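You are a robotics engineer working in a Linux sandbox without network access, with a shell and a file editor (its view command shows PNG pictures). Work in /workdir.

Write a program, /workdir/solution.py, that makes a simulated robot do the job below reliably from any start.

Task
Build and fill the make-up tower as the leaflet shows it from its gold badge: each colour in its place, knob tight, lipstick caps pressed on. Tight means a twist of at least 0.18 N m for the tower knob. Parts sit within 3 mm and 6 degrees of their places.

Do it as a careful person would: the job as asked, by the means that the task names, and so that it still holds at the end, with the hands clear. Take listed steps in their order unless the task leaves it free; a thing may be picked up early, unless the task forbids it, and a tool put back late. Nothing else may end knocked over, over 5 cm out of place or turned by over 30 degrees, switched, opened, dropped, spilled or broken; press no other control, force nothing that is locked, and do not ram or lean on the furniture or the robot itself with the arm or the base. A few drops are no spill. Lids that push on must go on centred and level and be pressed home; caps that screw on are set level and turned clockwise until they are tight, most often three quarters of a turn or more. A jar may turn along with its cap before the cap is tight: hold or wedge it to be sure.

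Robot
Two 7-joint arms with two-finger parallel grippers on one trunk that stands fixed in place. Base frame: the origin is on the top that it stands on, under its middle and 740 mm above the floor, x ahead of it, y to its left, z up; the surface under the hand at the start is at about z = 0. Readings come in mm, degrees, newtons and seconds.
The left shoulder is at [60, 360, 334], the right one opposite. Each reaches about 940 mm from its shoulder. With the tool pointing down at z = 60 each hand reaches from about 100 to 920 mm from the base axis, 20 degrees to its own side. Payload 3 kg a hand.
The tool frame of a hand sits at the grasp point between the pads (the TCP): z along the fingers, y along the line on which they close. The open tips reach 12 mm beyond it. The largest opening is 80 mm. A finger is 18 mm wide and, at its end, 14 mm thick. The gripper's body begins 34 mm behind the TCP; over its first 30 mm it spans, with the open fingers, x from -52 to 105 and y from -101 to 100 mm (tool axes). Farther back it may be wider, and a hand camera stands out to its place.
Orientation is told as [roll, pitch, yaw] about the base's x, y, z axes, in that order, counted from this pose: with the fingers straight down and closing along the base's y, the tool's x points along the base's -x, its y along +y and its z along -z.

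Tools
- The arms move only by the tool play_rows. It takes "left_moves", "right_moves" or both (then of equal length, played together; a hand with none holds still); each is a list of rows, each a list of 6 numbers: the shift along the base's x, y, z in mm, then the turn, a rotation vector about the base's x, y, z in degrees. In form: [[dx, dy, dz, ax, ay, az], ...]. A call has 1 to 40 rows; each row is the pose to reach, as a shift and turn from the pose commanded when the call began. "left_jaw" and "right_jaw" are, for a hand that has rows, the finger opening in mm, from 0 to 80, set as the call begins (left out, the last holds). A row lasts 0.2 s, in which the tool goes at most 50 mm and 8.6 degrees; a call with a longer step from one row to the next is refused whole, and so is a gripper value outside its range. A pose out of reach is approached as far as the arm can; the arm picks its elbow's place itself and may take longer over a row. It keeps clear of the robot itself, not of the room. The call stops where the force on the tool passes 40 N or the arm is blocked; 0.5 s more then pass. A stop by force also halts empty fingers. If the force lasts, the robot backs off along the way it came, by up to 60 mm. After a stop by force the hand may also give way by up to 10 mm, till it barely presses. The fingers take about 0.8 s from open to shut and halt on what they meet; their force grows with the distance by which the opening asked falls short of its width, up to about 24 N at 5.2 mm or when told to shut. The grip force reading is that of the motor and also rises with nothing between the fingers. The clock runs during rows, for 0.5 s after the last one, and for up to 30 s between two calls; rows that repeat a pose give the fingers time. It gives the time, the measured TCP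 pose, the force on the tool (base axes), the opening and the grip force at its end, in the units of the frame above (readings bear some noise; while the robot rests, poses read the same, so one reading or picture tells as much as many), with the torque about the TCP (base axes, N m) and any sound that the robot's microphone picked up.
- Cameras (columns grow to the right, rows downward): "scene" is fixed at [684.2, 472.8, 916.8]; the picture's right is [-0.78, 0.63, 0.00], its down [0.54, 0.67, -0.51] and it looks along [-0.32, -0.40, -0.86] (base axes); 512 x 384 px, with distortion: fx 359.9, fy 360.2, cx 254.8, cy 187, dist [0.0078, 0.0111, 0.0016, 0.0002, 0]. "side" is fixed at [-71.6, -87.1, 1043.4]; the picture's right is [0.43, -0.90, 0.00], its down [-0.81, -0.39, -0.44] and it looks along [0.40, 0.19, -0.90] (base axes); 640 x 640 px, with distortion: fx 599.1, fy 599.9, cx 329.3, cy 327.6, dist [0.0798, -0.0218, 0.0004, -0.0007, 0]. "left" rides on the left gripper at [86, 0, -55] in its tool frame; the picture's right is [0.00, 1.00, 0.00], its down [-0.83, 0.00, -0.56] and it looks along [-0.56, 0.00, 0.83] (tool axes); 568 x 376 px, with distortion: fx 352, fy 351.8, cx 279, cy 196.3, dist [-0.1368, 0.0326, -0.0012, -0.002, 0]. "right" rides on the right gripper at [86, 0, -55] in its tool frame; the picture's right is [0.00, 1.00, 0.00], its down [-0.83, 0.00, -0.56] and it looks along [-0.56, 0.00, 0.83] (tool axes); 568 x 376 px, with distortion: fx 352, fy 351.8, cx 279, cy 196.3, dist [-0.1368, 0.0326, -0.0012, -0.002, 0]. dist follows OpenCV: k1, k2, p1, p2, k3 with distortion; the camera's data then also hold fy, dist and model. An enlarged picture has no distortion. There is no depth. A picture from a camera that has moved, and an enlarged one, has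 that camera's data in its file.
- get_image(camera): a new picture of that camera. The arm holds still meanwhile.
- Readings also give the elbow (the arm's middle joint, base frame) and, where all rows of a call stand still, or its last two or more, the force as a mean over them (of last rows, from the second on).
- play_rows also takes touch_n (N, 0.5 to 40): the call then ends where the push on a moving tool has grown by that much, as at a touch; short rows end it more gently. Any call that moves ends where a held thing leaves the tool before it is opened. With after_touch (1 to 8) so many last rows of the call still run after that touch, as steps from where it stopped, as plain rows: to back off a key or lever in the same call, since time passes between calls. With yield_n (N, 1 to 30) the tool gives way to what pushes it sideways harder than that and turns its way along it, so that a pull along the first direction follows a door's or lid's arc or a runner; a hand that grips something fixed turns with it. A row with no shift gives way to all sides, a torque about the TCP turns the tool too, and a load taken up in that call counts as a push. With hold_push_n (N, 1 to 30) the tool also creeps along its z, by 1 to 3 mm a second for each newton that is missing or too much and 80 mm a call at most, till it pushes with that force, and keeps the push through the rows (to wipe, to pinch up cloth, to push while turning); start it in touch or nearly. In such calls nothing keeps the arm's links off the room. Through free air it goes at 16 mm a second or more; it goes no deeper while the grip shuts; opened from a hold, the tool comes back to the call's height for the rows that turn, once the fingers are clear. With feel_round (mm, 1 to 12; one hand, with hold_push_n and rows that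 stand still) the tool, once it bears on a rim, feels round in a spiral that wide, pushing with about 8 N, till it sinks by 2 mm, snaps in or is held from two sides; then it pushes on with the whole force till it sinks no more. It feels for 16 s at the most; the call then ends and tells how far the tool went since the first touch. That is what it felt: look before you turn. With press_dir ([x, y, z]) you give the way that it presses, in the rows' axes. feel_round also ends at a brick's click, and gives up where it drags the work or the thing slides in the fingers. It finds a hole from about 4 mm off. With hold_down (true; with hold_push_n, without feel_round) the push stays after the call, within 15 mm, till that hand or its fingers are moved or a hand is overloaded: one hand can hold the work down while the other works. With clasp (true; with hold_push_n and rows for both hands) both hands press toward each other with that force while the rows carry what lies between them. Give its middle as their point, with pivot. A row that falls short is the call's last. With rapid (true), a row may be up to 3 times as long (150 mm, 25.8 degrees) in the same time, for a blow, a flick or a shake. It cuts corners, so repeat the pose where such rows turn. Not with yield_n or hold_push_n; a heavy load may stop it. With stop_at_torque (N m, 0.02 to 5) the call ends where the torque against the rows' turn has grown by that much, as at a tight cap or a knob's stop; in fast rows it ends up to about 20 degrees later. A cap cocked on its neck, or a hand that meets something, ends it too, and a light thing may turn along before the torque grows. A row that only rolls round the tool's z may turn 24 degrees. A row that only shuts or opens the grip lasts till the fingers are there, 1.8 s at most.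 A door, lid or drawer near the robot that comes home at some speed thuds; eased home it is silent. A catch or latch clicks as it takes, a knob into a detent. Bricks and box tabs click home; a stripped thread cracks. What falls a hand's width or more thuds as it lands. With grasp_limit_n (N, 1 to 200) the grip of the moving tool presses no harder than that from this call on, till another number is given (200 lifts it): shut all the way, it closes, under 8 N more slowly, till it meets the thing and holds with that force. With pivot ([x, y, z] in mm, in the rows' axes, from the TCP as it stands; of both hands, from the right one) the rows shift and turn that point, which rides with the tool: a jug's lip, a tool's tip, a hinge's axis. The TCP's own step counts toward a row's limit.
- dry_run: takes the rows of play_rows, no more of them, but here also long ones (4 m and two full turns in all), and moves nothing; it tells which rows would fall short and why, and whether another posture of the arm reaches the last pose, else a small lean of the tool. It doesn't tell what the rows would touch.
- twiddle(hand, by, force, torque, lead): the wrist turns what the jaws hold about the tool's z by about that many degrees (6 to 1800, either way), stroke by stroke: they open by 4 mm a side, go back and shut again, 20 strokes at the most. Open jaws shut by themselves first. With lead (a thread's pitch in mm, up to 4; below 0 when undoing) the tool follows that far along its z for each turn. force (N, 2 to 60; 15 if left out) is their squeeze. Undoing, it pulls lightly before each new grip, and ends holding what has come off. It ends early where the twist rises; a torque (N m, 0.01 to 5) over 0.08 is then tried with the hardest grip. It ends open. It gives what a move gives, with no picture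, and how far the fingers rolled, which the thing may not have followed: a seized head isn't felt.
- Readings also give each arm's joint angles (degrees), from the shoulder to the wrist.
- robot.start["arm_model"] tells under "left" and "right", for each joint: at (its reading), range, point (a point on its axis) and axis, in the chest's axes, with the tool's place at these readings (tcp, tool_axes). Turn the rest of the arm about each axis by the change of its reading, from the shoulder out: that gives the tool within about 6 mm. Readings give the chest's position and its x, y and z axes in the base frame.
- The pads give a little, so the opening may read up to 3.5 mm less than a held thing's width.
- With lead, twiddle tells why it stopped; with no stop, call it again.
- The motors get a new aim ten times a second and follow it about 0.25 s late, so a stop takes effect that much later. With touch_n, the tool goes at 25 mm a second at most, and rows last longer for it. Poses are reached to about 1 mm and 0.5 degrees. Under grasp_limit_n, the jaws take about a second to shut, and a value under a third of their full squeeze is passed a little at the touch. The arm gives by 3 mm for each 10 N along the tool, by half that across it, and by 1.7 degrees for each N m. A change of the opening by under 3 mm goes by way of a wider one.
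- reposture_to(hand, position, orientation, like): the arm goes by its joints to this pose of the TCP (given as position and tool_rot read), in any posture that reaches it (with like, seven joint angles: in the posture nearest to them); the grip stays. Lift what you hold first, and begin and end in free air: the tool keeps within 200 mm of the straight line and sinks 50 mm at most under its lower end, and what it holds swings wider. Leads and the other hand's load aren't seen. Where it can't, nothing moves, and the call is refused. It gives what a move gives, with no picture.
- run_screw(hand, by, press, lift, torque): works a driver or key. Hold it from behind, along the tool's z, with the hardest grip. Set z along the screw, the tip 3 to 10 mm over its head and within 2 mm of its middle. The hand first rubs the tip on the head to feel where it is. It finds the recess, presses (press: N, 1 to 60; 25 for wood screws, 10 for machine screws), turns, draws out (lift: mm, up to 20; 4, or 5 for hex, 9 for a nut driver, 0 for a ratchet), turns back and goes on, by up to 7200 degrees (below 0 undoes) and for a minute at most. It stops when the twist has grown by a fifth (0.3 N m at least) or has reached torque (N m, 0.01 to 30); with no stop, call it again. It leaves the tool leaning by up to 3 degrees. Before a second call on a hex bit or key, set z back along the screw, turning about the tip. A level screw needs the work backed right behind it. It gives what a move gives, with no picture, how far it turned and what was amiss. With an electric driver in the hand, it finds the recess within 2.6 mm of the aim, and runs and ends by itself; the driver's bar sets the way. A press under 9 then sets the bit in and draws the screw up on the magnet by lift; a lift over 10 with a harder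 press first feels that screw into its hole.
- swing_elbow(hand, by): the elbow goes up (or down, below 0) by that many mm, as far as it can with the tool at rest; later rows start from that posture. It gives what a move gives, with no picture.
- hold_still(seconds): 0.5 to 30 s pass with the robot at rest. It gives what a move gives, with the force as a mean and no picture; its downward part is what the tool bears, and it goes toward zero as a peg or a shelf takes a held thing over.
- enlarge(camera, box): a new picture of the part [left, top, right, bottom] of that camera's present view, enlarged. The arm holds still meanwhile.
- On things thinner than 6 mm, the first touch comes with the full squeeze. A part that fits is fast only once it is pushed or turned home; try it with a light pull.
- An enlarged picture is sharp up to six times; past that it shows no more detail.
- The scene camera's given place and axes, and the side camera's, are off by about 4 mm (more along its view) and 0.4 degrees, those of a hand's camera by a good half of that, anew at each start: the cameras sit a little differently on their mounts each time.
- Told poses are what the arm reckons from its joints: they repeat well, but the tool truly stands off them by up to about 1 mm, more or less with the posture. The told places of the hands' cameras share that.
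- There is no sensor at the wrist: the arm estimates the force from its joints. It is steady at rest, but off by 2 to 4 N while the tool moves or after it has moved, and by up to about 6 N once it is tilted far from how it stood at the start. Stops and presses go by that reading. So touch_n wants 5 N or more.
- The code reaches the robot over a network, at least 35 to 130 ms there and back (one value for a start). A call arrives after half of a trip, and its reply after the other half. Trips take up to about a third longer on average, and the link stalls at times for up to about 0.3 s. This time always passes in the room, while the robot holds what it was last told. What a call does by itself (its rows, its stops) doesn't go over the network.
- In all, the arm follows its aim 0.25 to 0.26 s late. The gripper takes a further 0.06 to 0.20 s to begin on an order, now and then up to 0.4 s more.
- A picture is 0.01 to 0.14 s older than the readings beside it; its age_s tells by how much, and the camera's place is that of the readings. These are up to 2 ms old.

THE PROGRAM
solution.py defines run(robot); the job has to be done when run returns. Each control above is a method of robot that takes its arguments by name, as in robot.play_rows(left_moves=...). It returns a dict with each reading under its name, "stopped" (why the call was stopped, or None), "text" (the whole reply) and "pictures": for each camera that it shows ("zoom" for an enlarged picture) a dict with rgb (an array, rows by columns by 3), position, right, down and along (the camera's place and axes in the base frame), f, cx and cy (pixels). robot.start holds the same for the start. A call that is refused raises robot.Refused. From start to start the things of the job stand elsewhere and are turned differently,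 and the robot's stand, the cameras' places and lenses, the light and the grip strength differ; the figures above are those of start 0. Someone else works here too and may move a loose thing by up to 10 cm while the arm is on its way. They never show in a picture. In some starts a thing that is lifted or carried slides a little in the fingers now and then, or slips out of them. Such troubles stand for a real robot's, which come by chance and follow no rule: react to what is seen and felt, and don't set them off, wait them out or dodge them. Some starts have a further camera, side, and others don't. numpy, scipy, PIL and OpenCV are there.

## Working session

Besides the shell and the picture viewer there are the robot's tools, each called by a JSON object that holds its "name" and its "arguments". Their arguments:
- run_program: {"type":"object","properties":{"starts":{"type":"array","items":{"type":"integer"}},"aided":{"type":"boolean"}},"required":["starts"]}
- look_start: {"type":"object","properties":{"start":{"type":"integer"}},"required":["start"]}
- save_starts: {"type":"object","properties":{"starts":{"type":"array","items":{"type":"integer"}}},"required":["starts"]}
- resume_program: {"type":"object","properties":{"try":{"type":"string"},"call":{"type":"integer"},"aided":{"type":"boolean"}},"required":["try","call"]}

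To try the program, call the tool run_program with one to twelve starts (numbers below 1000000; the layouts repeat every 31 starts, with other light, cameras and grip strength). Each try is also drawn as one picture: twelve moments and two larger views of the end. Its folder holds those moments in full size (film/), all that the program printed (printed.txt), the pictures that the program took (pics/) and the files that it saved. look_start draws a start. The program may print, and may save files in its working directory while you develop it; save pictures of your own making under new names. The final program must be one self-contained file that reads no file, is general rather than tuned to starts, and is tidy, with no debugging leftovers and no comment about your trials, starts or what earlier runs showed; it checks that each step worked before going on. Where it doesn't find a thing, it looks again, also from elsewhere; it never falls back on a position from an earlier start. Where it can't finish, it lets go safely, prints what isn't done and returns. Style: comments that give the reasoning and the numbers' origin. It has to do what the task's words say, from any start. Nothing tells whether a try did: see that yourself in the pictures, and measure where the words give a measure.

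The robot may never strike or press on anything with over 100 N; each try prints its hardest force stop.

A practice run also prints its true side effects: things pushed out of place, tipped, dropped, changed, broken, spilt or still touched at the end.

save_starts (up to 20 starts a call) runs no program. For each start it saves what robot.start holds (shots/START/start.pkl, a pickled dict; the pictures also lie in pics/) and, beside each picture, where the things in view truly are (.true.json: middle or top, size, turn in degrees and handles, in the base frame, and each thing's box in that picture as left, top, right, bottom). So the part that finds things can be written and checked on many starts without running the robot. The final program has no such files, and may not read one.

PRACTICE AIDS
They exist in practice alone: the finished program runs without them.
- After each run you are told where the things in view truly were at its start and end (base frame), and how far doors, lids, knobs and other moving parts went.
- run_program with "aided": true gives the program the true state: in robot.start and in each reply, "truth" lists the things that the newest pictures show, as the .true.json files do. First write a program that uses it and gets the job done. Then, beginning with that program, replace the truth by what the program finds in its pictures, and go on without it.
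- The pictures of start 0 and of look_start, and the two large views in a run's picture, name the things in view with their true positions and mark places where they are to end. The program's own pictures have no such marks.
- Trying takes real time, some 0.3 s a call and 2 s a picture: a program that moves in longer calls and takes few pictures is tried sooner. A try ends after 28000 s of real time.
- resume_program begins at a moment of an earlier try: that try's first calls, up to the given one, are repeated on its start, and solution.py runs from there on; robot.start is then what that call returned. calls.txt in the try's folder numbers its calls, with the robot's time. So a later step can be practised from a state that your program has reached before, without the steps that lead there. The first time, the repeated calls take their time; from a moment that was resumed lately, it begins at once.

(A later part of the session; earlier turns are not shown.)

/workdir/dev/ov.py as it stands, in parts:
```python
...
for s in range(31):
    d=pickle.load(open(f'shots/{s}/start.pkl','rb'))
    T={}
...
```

{"name": "run_program", "arguments": {"starts": [0], "aided": true}}

```text
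start 0: the program ran to its end; ended at 4 s after 11 calls; force stops 0; side effects: none; picture: runs/003_start0/film.png
truly, at the start (base frame, mm): make-up tower base middle [199.0, 34.0, 45.0], turned -85.0 degrees; divider fin middle [176.0, 226.0, 32.0], turned -104.0 degrees; blue night cream pot middle [364.0, 459.0, 17.0], turned 95.0 degrees; red lipstick middle [466.0, -229.0, 32.0], turned -36.0 degrees; divider fin middle [209.0, 218.0, 32.0], turned -104.0 degrees; green clay mask pot middle [541.0, 427.0, 17.0], turned -8.0 degrees; pink lipstick middle [349.0, -129.0, 32.0], turned -126.0 degrees; divider fin middle [242.0, 209.0, 32.0], turned -104.0 degrees; yellow lip butter pot middle [443.0, 450.0, 17.0], turned -46.0 degrees; purple lipstick middle [326.0, -337.0, 32.0], turned -73.0 degrees; divider fin middle [275.0, 201.0, 32.0], turned -104.0 degrees; orange lipstick middle [400.0, -53.0, 32.0], turned -159.0 degrees; lipstick tray middle [412.0, 261.0, 11.0], turned -121.0 degrees; gold lipstick cap middle [186.0, -204.0, 19.0], turned 45.0 degrees; gold lipstick cap middle [485.0, 22.0, 19.0], turned 88.0 degrees; gold lipstick cap middle [468.0, -63.0, 19.0], turned -144.0 degrees
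truly, at the end (base frame, mm): make-up tower base middle [199.0, 34.0, 45.0], turned -85.0 degrees; divider fin middle [176.0, 226.0, 32.0], turned -104.0 degrees; blue night cream pot middle [364.0, 459.0, 17.0], turned 95.0 degrees; red lipstick middle [466.0, -229.0, 32.0], turned -36.0 degrees; divider fin middle [209.0, 218.0, 32.0], turned -104.0 degrees; green clay mask pot middle [541.0, 427.0, 17.0], turned -8.0 degrees; pink lipstick middle [349.0, -129.0, 32.0], turned -126.0 degrees; divider fin middle [242.0, 209.0, 32.0], turned -104.0 degrees; yellow lip butter pot middle [443.0, 450.0, 17.0], turned -46.0 degrees; purple lipstick middle [326.0, -337.0, 32.0], turned -73.0 degrees; divider fin middle [275.0, 201.0, 32.0], turned -104.0 degrees; orange lipstick middle [400.0, -53.0, 32.0], turned -159.0 degrees; lipstick tray middle [412.0, 261.0, 11.0], turned -121.0 degrees; gold lipstick cap middle [186.0, -204.0, 19.0], turned 45.0 degrees; gold lipstick cap middle [485.0, 22.0, 19.0], turned 88.0 degrees; gold lipstick cap middle [468.0, -63.0, 19.0], turned -144.0 degrees
, -7.1, 156.9, -4.0, 57.7, 13.1]
right_elbow: [-46.1, -402.9, 639.9]
right joints allow a turn about the tool's z of: [160.0, -270.0]
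chest position: [0.0, -0.2, 334.0]
chest axes: [[1.0, 0.0, 0.0], [0.0, 1.0, 0.0], [0.0, 0.0, 1.0]] []
[{"name": "make-up tower base", "centre": [199.0, 34.0, 45.0], "size": [174.0, 174.0, 90.0], "yaw": -85.0, "tilt": 0, "foot_top_z": [0.0, 90.0]}, {"name": "divider fin", "centre": [176.0, 226.0, 32.0], "size": [68.0, 3.0, 55.0], "yaw": -104.0, "tilt": 0, "foot_top_z": [4.0, 59.0]}, {"name": "blue night cream pot", "centre": [364.0, 459.0, 17.0], "size": [39.0, 39.0, 33.0], "yaw": 95.0, "tilt": 0, "foot_top_z": [0.0, 33.0]}, {"name": "red lipstick", "centre": [466.0, -229.0, 32.0], "size": [20.0, 20.0, 64.0], "yaw": -36.0, "tilt": 0, "foot_top_z": [0.0, 64.0]}, {"name": "divider fin", "centre": [209.0, 218.0, 32.0], "size": [68.0, 3.0, 55.0], "yaw": -104.0, "tilt": 0, "foot_top_z": [4.0, 59.0]}, {"name": "green clay mask pot", "centre": [541.0, 427.0, 17.0], "size": [39.0, 39.0, 33.0], "yaw": -8.0, "tilt": 0, "foot_top_z": [0.0, 33.0]}, {"name": "pink lipstick", "centre": [349.0, -129.0, 32.0], "size": [20.0, 20.0, 64.0], "yaw": -126.0, "tilt": 0, "foot_top_z": [0.0, 64.0]}, {"name": "divider fin", "centre": [242.0, 209.0, 32.0], "size": [68.0, 3.0, 55.0], "yaw": -104.0, "tilt": 0, "foot_top_z": [4.0, 59.0]}, {"name": "yellow lip butter pot", "centre": [443.0, 450.0, 17.0], "size": [39.0, 39.0, 33.0], "yaw": -46.0, "tilt": 0, "foot_top_z": [0.0, 33.0]}, {"name": "purple lipstick", "centre": [326.0, -337.0, 32.0], "size": [20.0, 20.0, 64.0], "yaw": -73.0, "tilt": 0, "foot_top_z": [0.0, 64.0]}, {"name": "divider fin", "centre": [275.0, 201.0, 32.0], "size": [68.0, 3.0, 55.0], "yaw": -104.0, "tilt": 0, "foot_top_z": [4.0, 59.0]}, {"name": "orange lipstick", "centre": [400.0, -53.0, 32.0], "size": [20.0, 20.0, 64.0], "yaw": -159.0, "tilt": 0, "foot_top_z": [0.0, 64.0]}, {"name":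 "lipstick tray", "centre": [412.0, 261.0, 11.0], "size": [113.0, 113.0, 22.0], "yaw": -121.0, "tilt": 0, "foot_top_z": [0.0, 22.0]}, {"name": "gold lipstick cap", "centre": [186.0, -204.0, 19.0], "size": [21.0, 21.0, 37.0], "yaw": 45.0, "tilt": 0, "foot_top_z": [0.0, 37.0]}, {"name": "gold lipstick cap", "centre": [485.0, 22.0, 19.0], "size": [21.0, 21.0, 37.0], "yaw": 88.0, "tilt": 0, "foot_top_z": [0.0, 37.0]}, {"name": "gold lipstick cap", "centre": [468.0, -63.0, 19.0], "size": [21.0, 21.0, 37.0], "yaw": -144.0, "tilt": 0, "foot_top_z": [0.0, 37.0]}]
```

```bash
cd /workdir; ls -R runs/003_start0; cat runs/003_start0/calls.txt | cut -c1-200; grep -v '^\[{' runs/003_start0/printed.txt | head -70
```

```text
runs/003_start0:
calls.txt
film
film.png
pics
printed.txt
solution.py

runs/003_start0/film:
00_0s.png
01_0s.png
02_0s.png
03_0s.png
04_0s.png
05_0s.png
06_4s.png
07_4s.png
08_4s.png
09_4s.png
10_4s.png
11_4s.png

runs/003_start0/pics:
000_left.json
000_left.png
000_right.json
000_right.png
000_scene.json
000_scene.png
000_side.json
000_side.png
002_right.json
002_right.png
003_zoom.json
003_zoom.png
004_zoom.json
004_zoom.png
005_zoom.json
005_zoom.png
006_zoom.json
006_zoom.png
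008_zoom.json
008_zoom.png
009_zoom.json
009_zoom.png
010_zoom.json
010_zoom.png
011_side.json
011_side.png
1 1.0 s play_rows
2 1.1 s get_image
3 1.1 s enlarge
4 1.2 s enlarge
5 1.3 s enlarge
6 1.4 s enlarge
7 3.4 s play_rows
8 3.5 s enlarge
9 3.5 s enlarge
10 3.6 s enlarge
11 3.7 s get_image
time: 1.0
left_position: [472.3, 472.8, 353.2]
left_tool_rot: [0.0, 0.0, 0.0]
left_force: [0.6, -0.8, 0.3]
left_ft_torque: [0.08, 0.05, 0.01]
left_width: 80.0
left_finger_force: 0.0
left_joint angles: [-15.7, -21.8, 0.4, 138.4, 0.2, 63.5, -15.4]
left_elbow: [21.0, 348.0, 657.9]
right_position: [499.2, -60.6, 300.3]
right_tool_rot: [-0.3, -10.0, -0.1]
right_force: [1.7, 0.6, -0.2]
right_ft_torque: [-0.06, 0.02, 0.03]
right_width: 80.0
right_finger_force: 0.0
right_joint angles: [26.6, -4.4, 8.9, 130.9, -7.5, 45.7, 40.6]
right_elbow: [105.1, -322.9, 655.2]
right joints allow a turn about the tool's z of: [80.0, -250.0]
chest position: [0.0, -0.2, 334.0]
chest axes: [[1.0, 0.0, 0.0], [0.0, 1.0, 0.0], [0.0, 0.0, 1.0]] []
taken ['stopped', 'text', 'taken', 'truth', 'pictures']
1.74 times; it has an f, cx and cy of its own {'position': array([406.6, -59.3, 339.6]), 'right': array([ 0.0027,  1.    , -0.0041]), 'down': array([0.7194, 0.0009, 0.6946]), 'along': array([ 0.6946, -0.0048, -0.7194]), 'f': 613.8, 'cx': -8.9, 'cy': 16.4, 'age_s': 0.1, 'rgb': (377, 568, 3)}
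time: 3.4
left_position: [472.4, 472.6, 353.1]
left_tool_rot: [0.0, 0.0, 0.0]
left_force: [0.3, 0.0, -0.2]
left_ft_torque: [0.02, 0.02, -0.01]
left_width: 80.0
left_finger_force: 0.1
left_joint angles: [-15.7, -21.8, 0.4, 138.4, 0.2, 63.4, -15.4]
left_elbow: [21.0, 348.0, 657.9]
right_position: [399.9, -299.2, 299.2]
right_tool_rot: [0.7, -0.2, 0.3]
right_force: [1.0, -0.4, -0.2]
right_ft_torque: [0.04, 0.18, 0.0]
right_width: 80.0
right_finger_force: 0.2
right_joint angles: [17.1, -35.0, -7.1, 156.9, -4.0, 57.7, 13.1]
right_elbow: [-46.1, -402.9, 639.9]
right joints allow a turn about the tool's z of: [160.0, -270.0]
chest position: [0.0, -0.2, 334.0]
chest axes: [[1.0, 0.0, 0.0], [0.0, 1.0, 0.0], [0.0, 0.0, 1.0]] []
```

View /workdir/runs/003_start0/film.png

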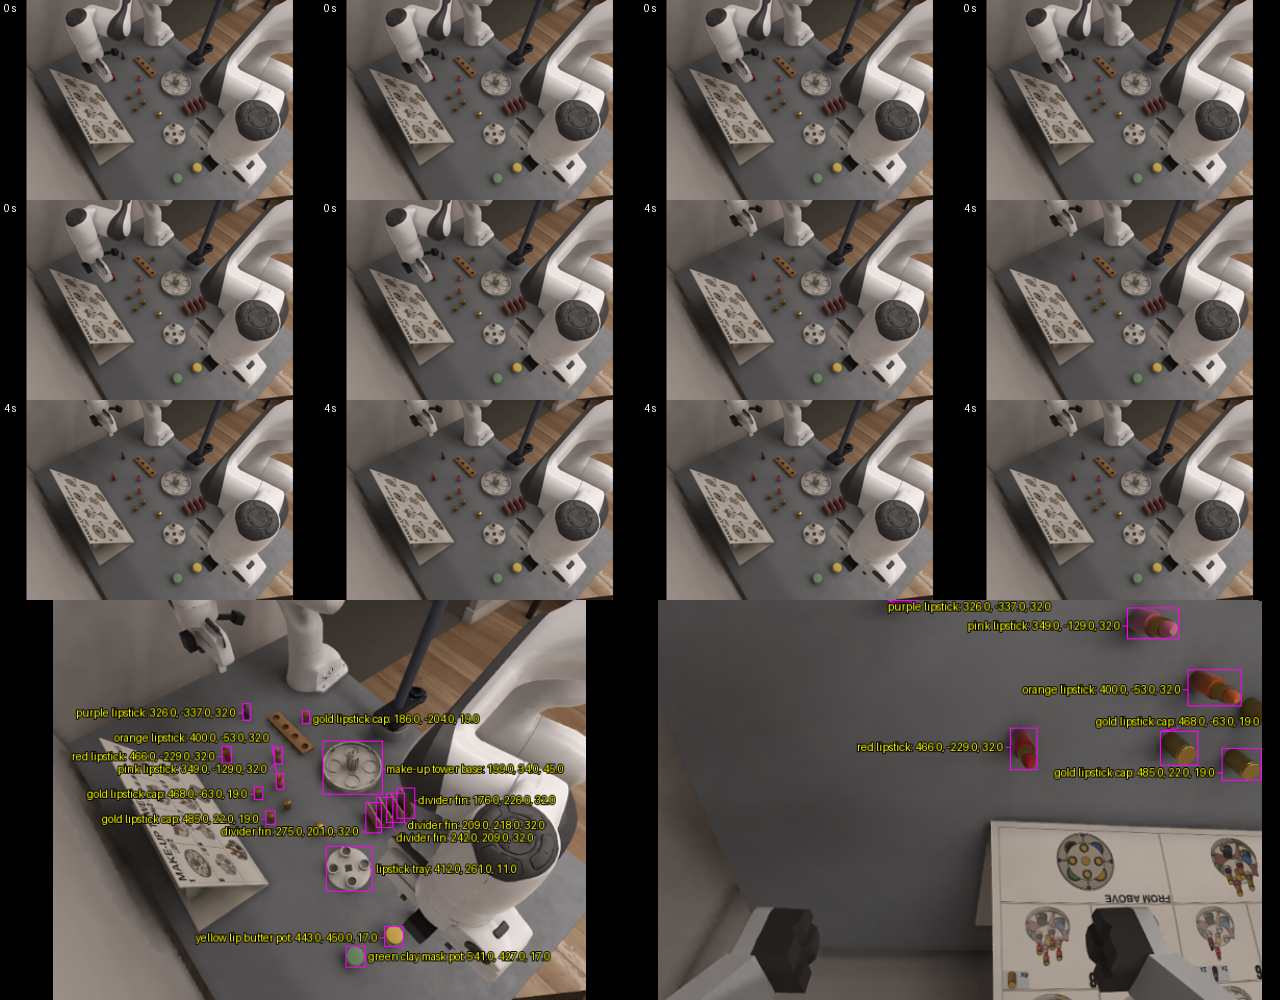

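View /workdir/runs/003_start0/pics/008_zoom.png

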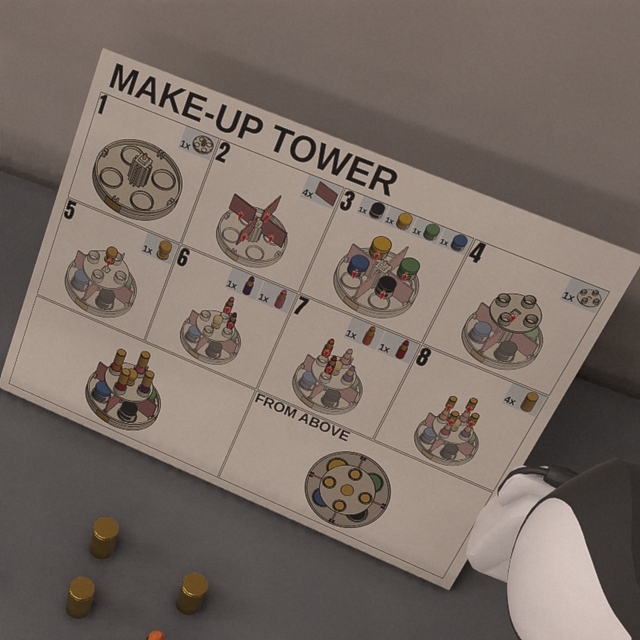

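```bash
cd /workdir; python3 -c "
import cv2,numpy as np
p='runs/003_start0/pics/'
a=[cv2.imread(p+f'00{i}_zoom.png') for i in (3,4,5,6)]
m=np.vstack([np.hstack(a[:2]),np.hstack(a[2:])])[::-1,::-1]
cv2.imwrite('dev/m.png',cv2.resize(m,None,fx=1.4,fy=1.4,interpolation=cv2.INTER_CUBIC))
cv2.imwrite('dev/m2.png',np.hstack([cv2.imread(p+'009_zoom.png'),cv2.imread(p+'010_zoom.png')]))
"
```

```text
(no output)
```

View /workdir/dev/m.png

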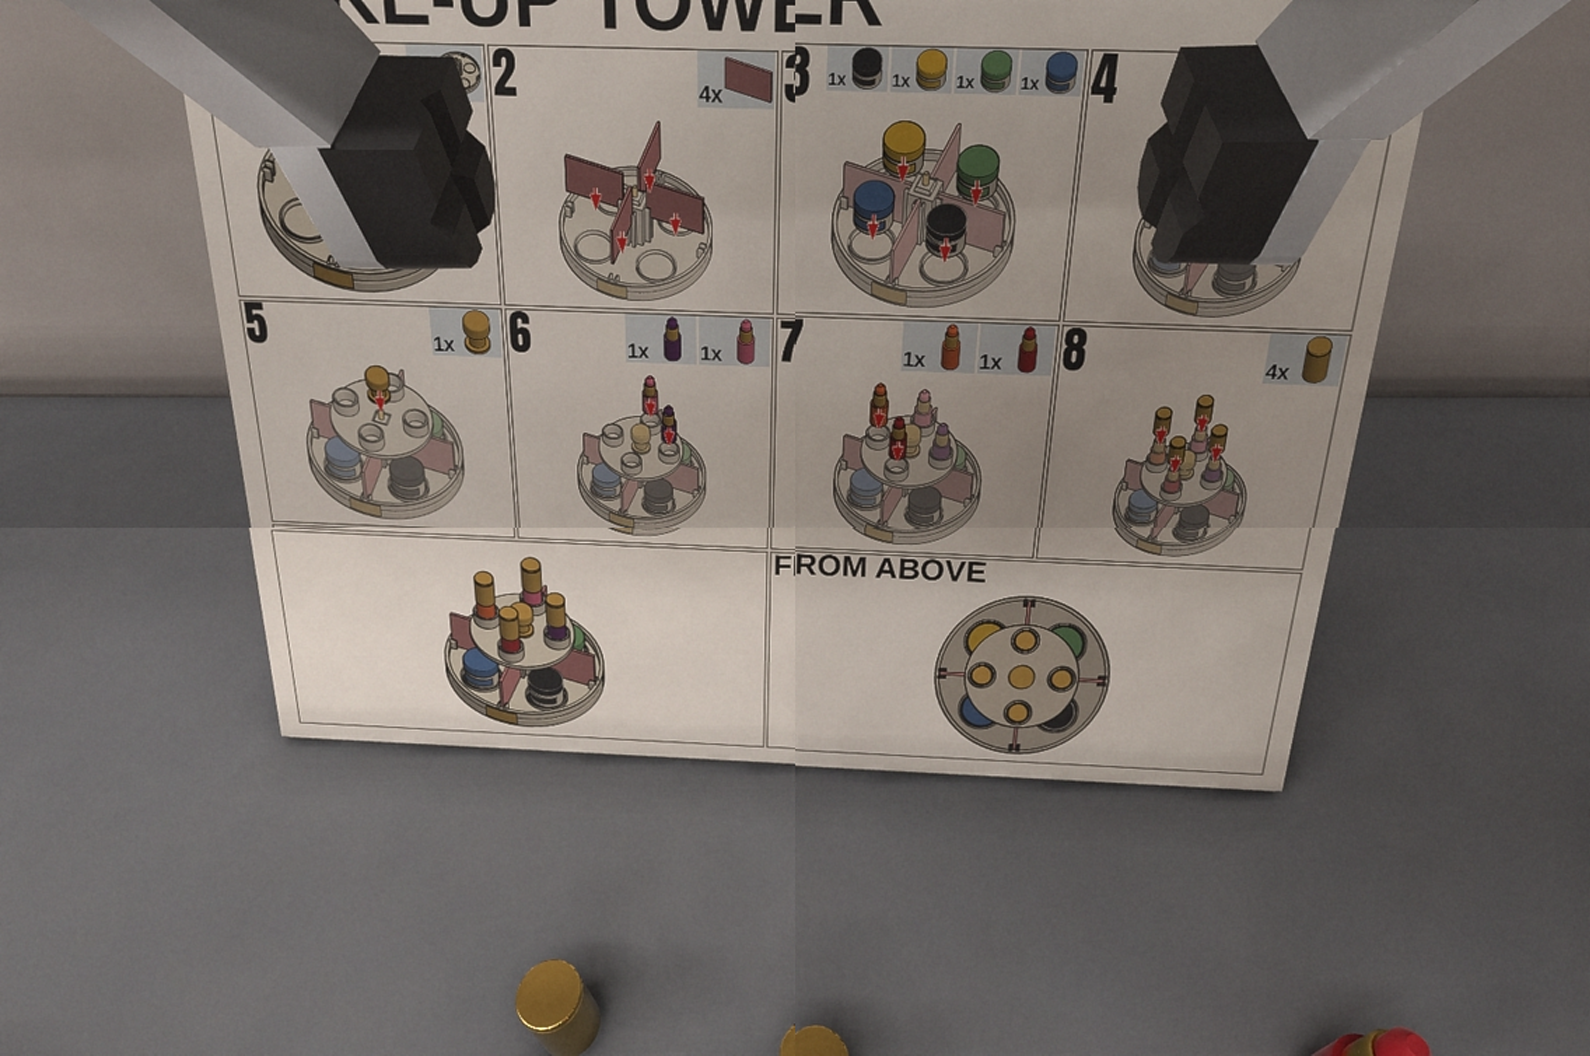

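View /workdir/dev/m2.png

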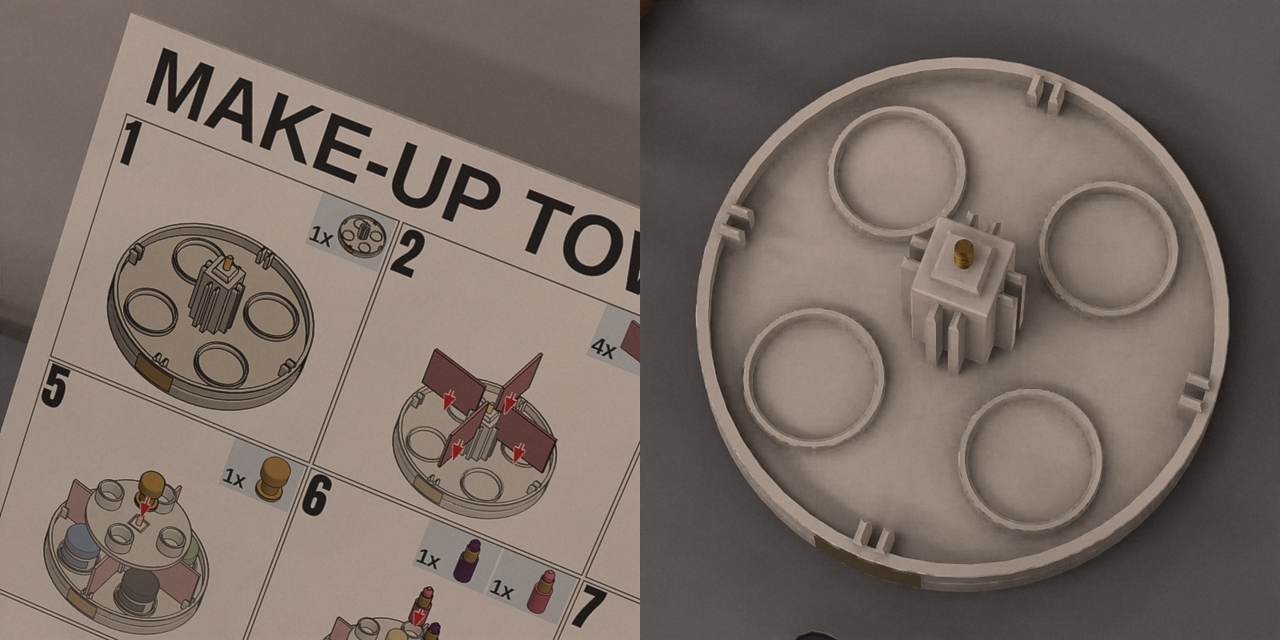

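```bash
cd /workdir; cat > dev/mont.py <<'E'
import pickle, numpy as np, cv2,sys
ims=[]
for s in range(12):
    d=pickle.load(open(f'shots/{s}/start.pkl','rb'))
    im=d['pictures']['right']['rgb'][::-1,::-1].copy()
    cv2.putText(im,str(s),(5,25),0,1,(255,255,0),2)
    ims.append(cv2.resize(im,(568,376)))
m=np.vstack([np.hstack(ims[i*3:i*3+3]) for i in range(4)])
cv2.imwrite('dev/m.png',m[...,::-1])
ims=[]
for s in range(31):
    d=pickle.load(open(f'shots/{s}/start.pkl','rb'))
    p=d['pictures']
    print(s,[(c,p[c]['rgb'].shape[:2],p[c]['f'],np.round(p[c]['dist'][:2],2)) for c in p], np.round(p['side']['position']), np.round(p['side']['along'],2))
E
python3 dev/mont.py
```

```text
0 [('scene', (384, 512), 359.9, array([0.01, 0.01])), ('right', (376, 568), 352.0, array([-0.14,  0.03])), ('left', (376, 568), 352.0, array([-0.14,  0.03])), ('side', (640, 640), 599.1, array([ 0.08, -0.02]))] [ -72.  -87. 1043.] [ 0.4   0.19 -0.9 ]
1 [('scene', (384, 512), 426.0, array([0.01, 0.01])), ('right', (376, 568), 352.0, array([-0.14,  0.03])), ('left', (376, 568), 352.0, array([-0.14,  0.03])), ('side', (640, 640), 574.1, array([ 0.08, -0.02]))] [ -57.  144. 1025.] [ 0.38 -0.1  -0.92]
2 [('scene', (384, 512), 486.4, array([0.01, 0.01])), ('right', (376, 568), 352.0, array([-0.14,  0.03])), ('left', (376, 568), 352.0, array([-0.14,  0.03])), ('side', (640, 640), 577.3, array([ 0.08, -0.02]))] [  16.  210. 1105.] [ 0.16 -0.13 -0.98]
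3 [('scene', (384, 512), 471.1, array([0.01, 0.01])), ('right', (376, 568), 352.0, array([-0.14,  0.03])), ('left', (376, 568), 352.0, array([-0.14,  0.03])), ('side', (640, 640), 707.7, array([ 0.08, -0.02]))] [ 187. 1094.  545.] [ 0.18 -0.84 -0.52]
4 [('scene', (384, 512), 523.4, array([0.01, 0.01])), ('right', (376, 568), 352.0, array([-0.14,  0.03])), ('left', (376, 568), 352.0, array([-0.14,  0.03])), ('side', (640, 640), 833.8, array([ 0.08, -0.02]))] [134. 904. 338.] [ 0.27 -0.93 -0.26]
5 [('scene', (384, 512), 423.3, array([0.01, 0.01])), ('right', (376, 568), 352.0, array([-0.14,  0.03])), ('left', (376, 568), 352.0, array([-0.14,  0.03])), ('side', (640, 640), 863.7, array([ 0.08, -0.02]))] [ -27. 1635.  479.] [ 0.21 -0.96 -0.21]
6 [('scene', (384, 512), 477.0, array([0.01, 0.01])), ('right', (376, 568), 352.0, array([-0.14,  0.03])), ('left', (376, 568), 352.0, array([-0.14,  0.03])), ('side', (640, 640), 794.4, array([ 0.08, -0.02]))] [  46. 1234.  495.] [ 0.19 -0.93 -0.32]
7 [('scene', (384, 512), 394.3, array([0.01, 0.01])), ('right', (376, 568), 352.0, array([-0.14,  0.03])), ('left', (376, 568), 352.0, array([-0.14,  0.03])), ('side', (640, 640), 624.7, array([ 0.08, -0.02]))] [470. 590. 432.] [-0.31 -0.87 -0.39]
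8 [('scene', (384, 512), 388.9, array([0.01, 0.01])), ('right', (376, 568), 352.0, array([-0.14,  0.03])), ('left', (376, 568), 352.0, array([-0.14,  0.03])), ('side', (640, 640), 559.9, array([ 0.08, -0.02]))] [ -30.  -61. 1066.] [ 0.34  0.13 -0.93]
9 [('scene', (384, 512), 471.1, array([0.01, 0.01])), ('right', (376, 568), 352.0, array([-0.14,  0.03])), ('left', (376, 568), 352.0, array([-0.14,  0.03])), ('side', (640, 640), 647.6, array([ 0.08, -0.02]))] [652. 742. 370.] [-0.39 -0.88 -0.27]
10 [('scene', (384, 512), 523.4, array([0.01, 0.01])), ('right', (376, 568), 352.0, array([-0.14,  0.03])), ('left', (376, 568), 352.0, array([-0.14,  0.03])), ('side', (640, 640), 603.1, array([ 0.08, -0.02]))] [  16.   13. 1083.] [ 0.26 -0.04 -0.96]
11 [('scene', (384, 512), 390.3, array([0.01, 0.01])), ('right', (376, 568), 352.0, array([-0.14,  0.03])), ('left', (376, 568), 352.0, array([-0.14,  0.03])), ('side', (640, 640), 863.7, array([ 0.08, -0.02]))] [-168. 1217.  407.] [ 0.39 -0.89 -0.23]
12 [('scene', (384, 512), 407.1, array([0.01, 0.01])), ('right', (376, 568), 352.0, array([-0.14,  0.03])), ('left', (376, 568), 352.0, array([-0.14,  0.03])), ('side', (640, 640), 530.8, array([ 0.08, -0.02]))] [623. 626. 456.] [-0.41 -0.82 -0.4 ]
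13 [('scene', (384, 512), 523.4, array([0.01, 0.01])), ('right', (376, 568), 352.0, array([-0.14,  0.03])), ('left', (376, 568), 352.0, array([-0.14,  0.03])), ('side', (640, 640), 826.2, array([ 0.08, -0.02]))] [ -534. -1097.   528.] [ 0.58  0.76 -0.29]
14 [('scene', (384, 512), 429.8, array([0.01, 0.01])), ('right', (376, 568), 352.0, array([-0.14,  0.03])), ('left', (376, 568), 352.0, array([-0.14,  0.03])), ('side', (640, 640), 537.1, array([ 0.08, -0.02]))] [ -76.   73. 1064.] [ 0.32 -0.09 -0.94]
15 [('scene', (384, 512), 436.5, array([0.01, 0.01])), ('right', (376, 568), 352.0, array([-0.14,  0.03])), ('left', (376, 568), 352.0, array([-0.14,  0.03])), ('side', (640, 640), 863.7, array([ 0.08, -0.02]))] [-480. 2152.  785.] [ 0.32 -0.91 -0.28]
16 [('scene', (384, 512), 425.2, array([0.01, 0.01])), ('right', (376, 568), 352.0, array([-0.14,  0.03])), ('left', (376, 568), 352.0, array([-0.14,  0.03])), ('side', (640, 640), 645.0, array([ 0.08, -0.02]))] [ 106.    8. 1041.] [ 0.2  -0.01 -0.98]
17 [('scene', (384, 512), 428.2, array([0.01, 0.01])), ('right', (376, 568), 352.0, array([-0.14,  0.03])), ('left', (376, 568), 352.0, array([-0.14,  0.03])), ('side', (640, 640), 592.9, array([ 0.08, -0.02]))] [  97.   35. 1050.] [ 0.18 -0.12 -0.98]
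18 [('scene', (384, 512), 436.3, array([0.01, 0.01])), ('right', (376, 568), 352.0, array([-0.14,  0.03])), ('left', (376, 568), 352.0, array([-0.14,  0.03])), ('side', (640, 640), 695.0, array([ 0.08, -0.02]))] [ 152.   69. 1004.] [ 0.16 -0.06 -0.99]
19 [('scene', (384, 512), 405.7, array([0.01, 0.01])), ('right', (376, 568), 352.0, array([-0.14,  0.03])), ('left', (376, 568), 352.0, array([-0.14,  0.03])), ('side', (640, 640), 863.7, array([ 0.08, -0.02]))] [ 123. 1404.  377.] [ 0.19 -0.96 -0.2 ]
20 [('scene', (384, 512), 424.9, array([0.01, 0.01])), ('right', (376, 568), 352.0, array([-0.14,  0.03])), ('left', (376, 568), 352.0, array([-0.14,  0.03])), ('side', (640, 640), 803.8, array([ 0.08, -0.02]))] [-290. 1290.  402.] [ 0.38 -0.9  -0.21]
21 [('scene', (384, 512), 444.4, array([0.01, 0.01])), ('right', (376, 568), 352.0, array([-0.14,  0.03])), ('left', (376, 568), 352.0, array([-0.14,  0.03])), ('side', (640, 640), 863.7, array([ 0.08, -0.02]))] [ 473. 1497.  805.] [-0.09 -0.9  -0.42]
22 [('scene', (384, 512), 390.1, array([0.01, 0.01])), ('right', (376, 568), 352.0, array([-0.14,  0.03])), ('left', (376, 568), 352.0, array([-0.14,  0.03])), ('side', (640, 640), 863.7, array([ 0.08, -0.02]))] [ 609. 1206.  703.] [-0.23 -0.85 -0.48]
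23 [('scene', (384, 512), 462.7, array([0.01, 0.01])), ('right', (376, 568), 352.0, array([-0.14,  0.03])), ('left', (376, 568), 352.0, array([-0.14,  0.03])), ('side', (640, 640), 701.5, array([ 0.08, -0.02]))] [ 256. 1132.  481.] [ 0.08 -0.9  -0.43]
24 [('scene', (384, 512), 484.2, array([0.01, 0.01])), ('right', (376, 568), 352.0, array([-0.14,  0.03])), ('left', (376, 568), 352.0, array([-0.14,  0.03])), ('side', (640, 640), 858.1, array([ 0.08, -0.02]))] [ 159. 1289.  557.] [ 0.1  -0.93 -0.35]
25 [('scene', (384, 512), 440.5, array([0.01, 0.01])), ('right', (376, 568), 352.0, array([-0.14,  0.03])), ('left', (376, 568), 352.0, array([-0.14,  0.03])), ('side', (640, 640), 863.7, array([ 0.08, -0.02]))] [-452. 1558.  597.] [ 0.45 -0.85 -0.28]
26 [('scene', (384, 512), 255.3, array([0.01, 0.01])), ('right', (376, 568), 352.0, array([-0.14,  0.03])), ('left', (376, 568), 352.0, array([-0.14,  0.03])), ('side', (640, 640), 560.8, array([ 0.08, -0.02]))] [658. 820. 318.] [-0.44 -0.87 -0.23]
27 [('scene', (384, 512), 516.8, array([0.01, 0.01])), ('right', (376, 568), 352.0, array([-0.14,  0.03])), ('left', (376, 568), 352.0, array([-0.14,  0.03])), ('side', (640, 640), 573.4, array([ 0.08, -0.02]))] [ -25.   45. 1048.] [ 0.35  0.07 -0.93]
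28 [('scene', (384, 512), 395.1, array([0.01, 0.01])), ('right', (376, 568), 352.0, array([-0.14,  0.03])), ('left', (376, 568), 352.0, array([-0.14,  0.03])), ('side', (640, 640), 863.7, array([ 0.08, -0.02]))] [ 691. 1124.  426.] [-0.3  -0.92 -0.25]
29 [('scene', (384, 512), 394.4, array([0.01, 0.01])), ('right', (376, 568), 352.0, array([-0.14,  0.03])), ('left', (376, 568), 352.0, array([-0.14,  0.03])), ('side', (640, 640), 840.4, array([ 0.08, -0.02]))] [ 221. 1046.  364.] [ 0.16 -0.94 -0.29]
30 [('scene', (384, 512), 523.4, array([0.01, 0.01])), ('right', (376, 568), 352.0, array([-0.14,  0.03])), ('left', (376, 568), 352.0, array([-0.14,  0.03])), ('side', (640, 640), 799.4, array([ 0.08, -0.02]))] [163. 877. 411.] [ 0.3  -0.89 -0.35]
```

View /workdir/dev/m.png

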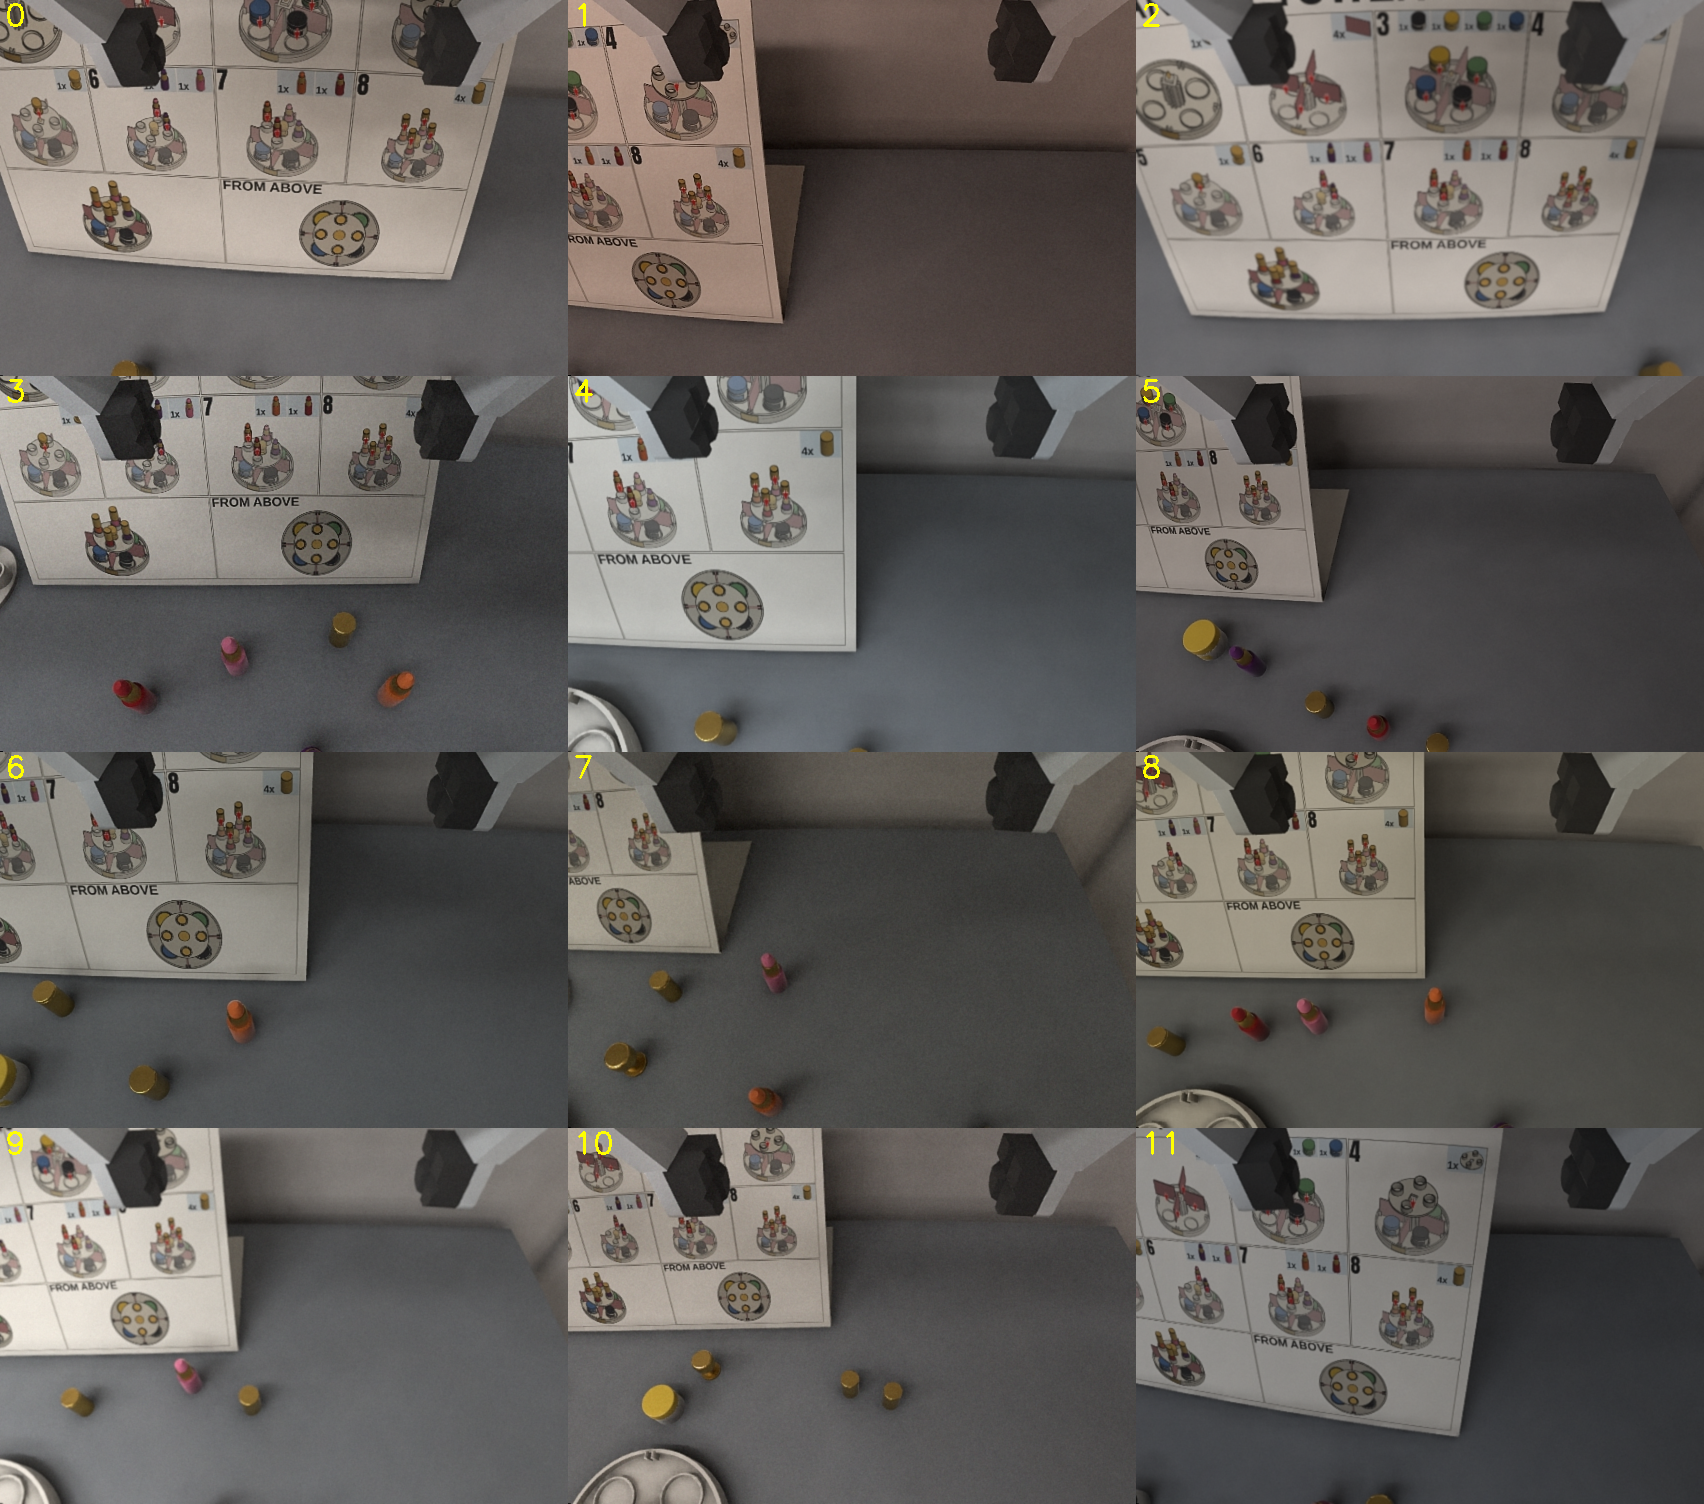

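```bash
cd /workdir; cat > dev/mont.py <<'E'
import pickle, numpy as np, cv2,sys
ims=[]
for s in list(range(12,31))+[0]:
    d=pickle.load(open(f'shots/{s}/start.pkl','rb'))
    im=d['pictures']['right']['rgb'][::-1,::-1].copy()
    cv2.putText(im,str(s),(5,25),0,1,(255,255,0),2)
    ims.append(im[:300,:480])
m=np.vstack([np.hstack(ims[i*4:i*4+4]) for i in range(5)])
cv2.imwrite('dev/m.png',m[...,::-1])
E
python3 dev/mont.py
```

```text
(no output)
```

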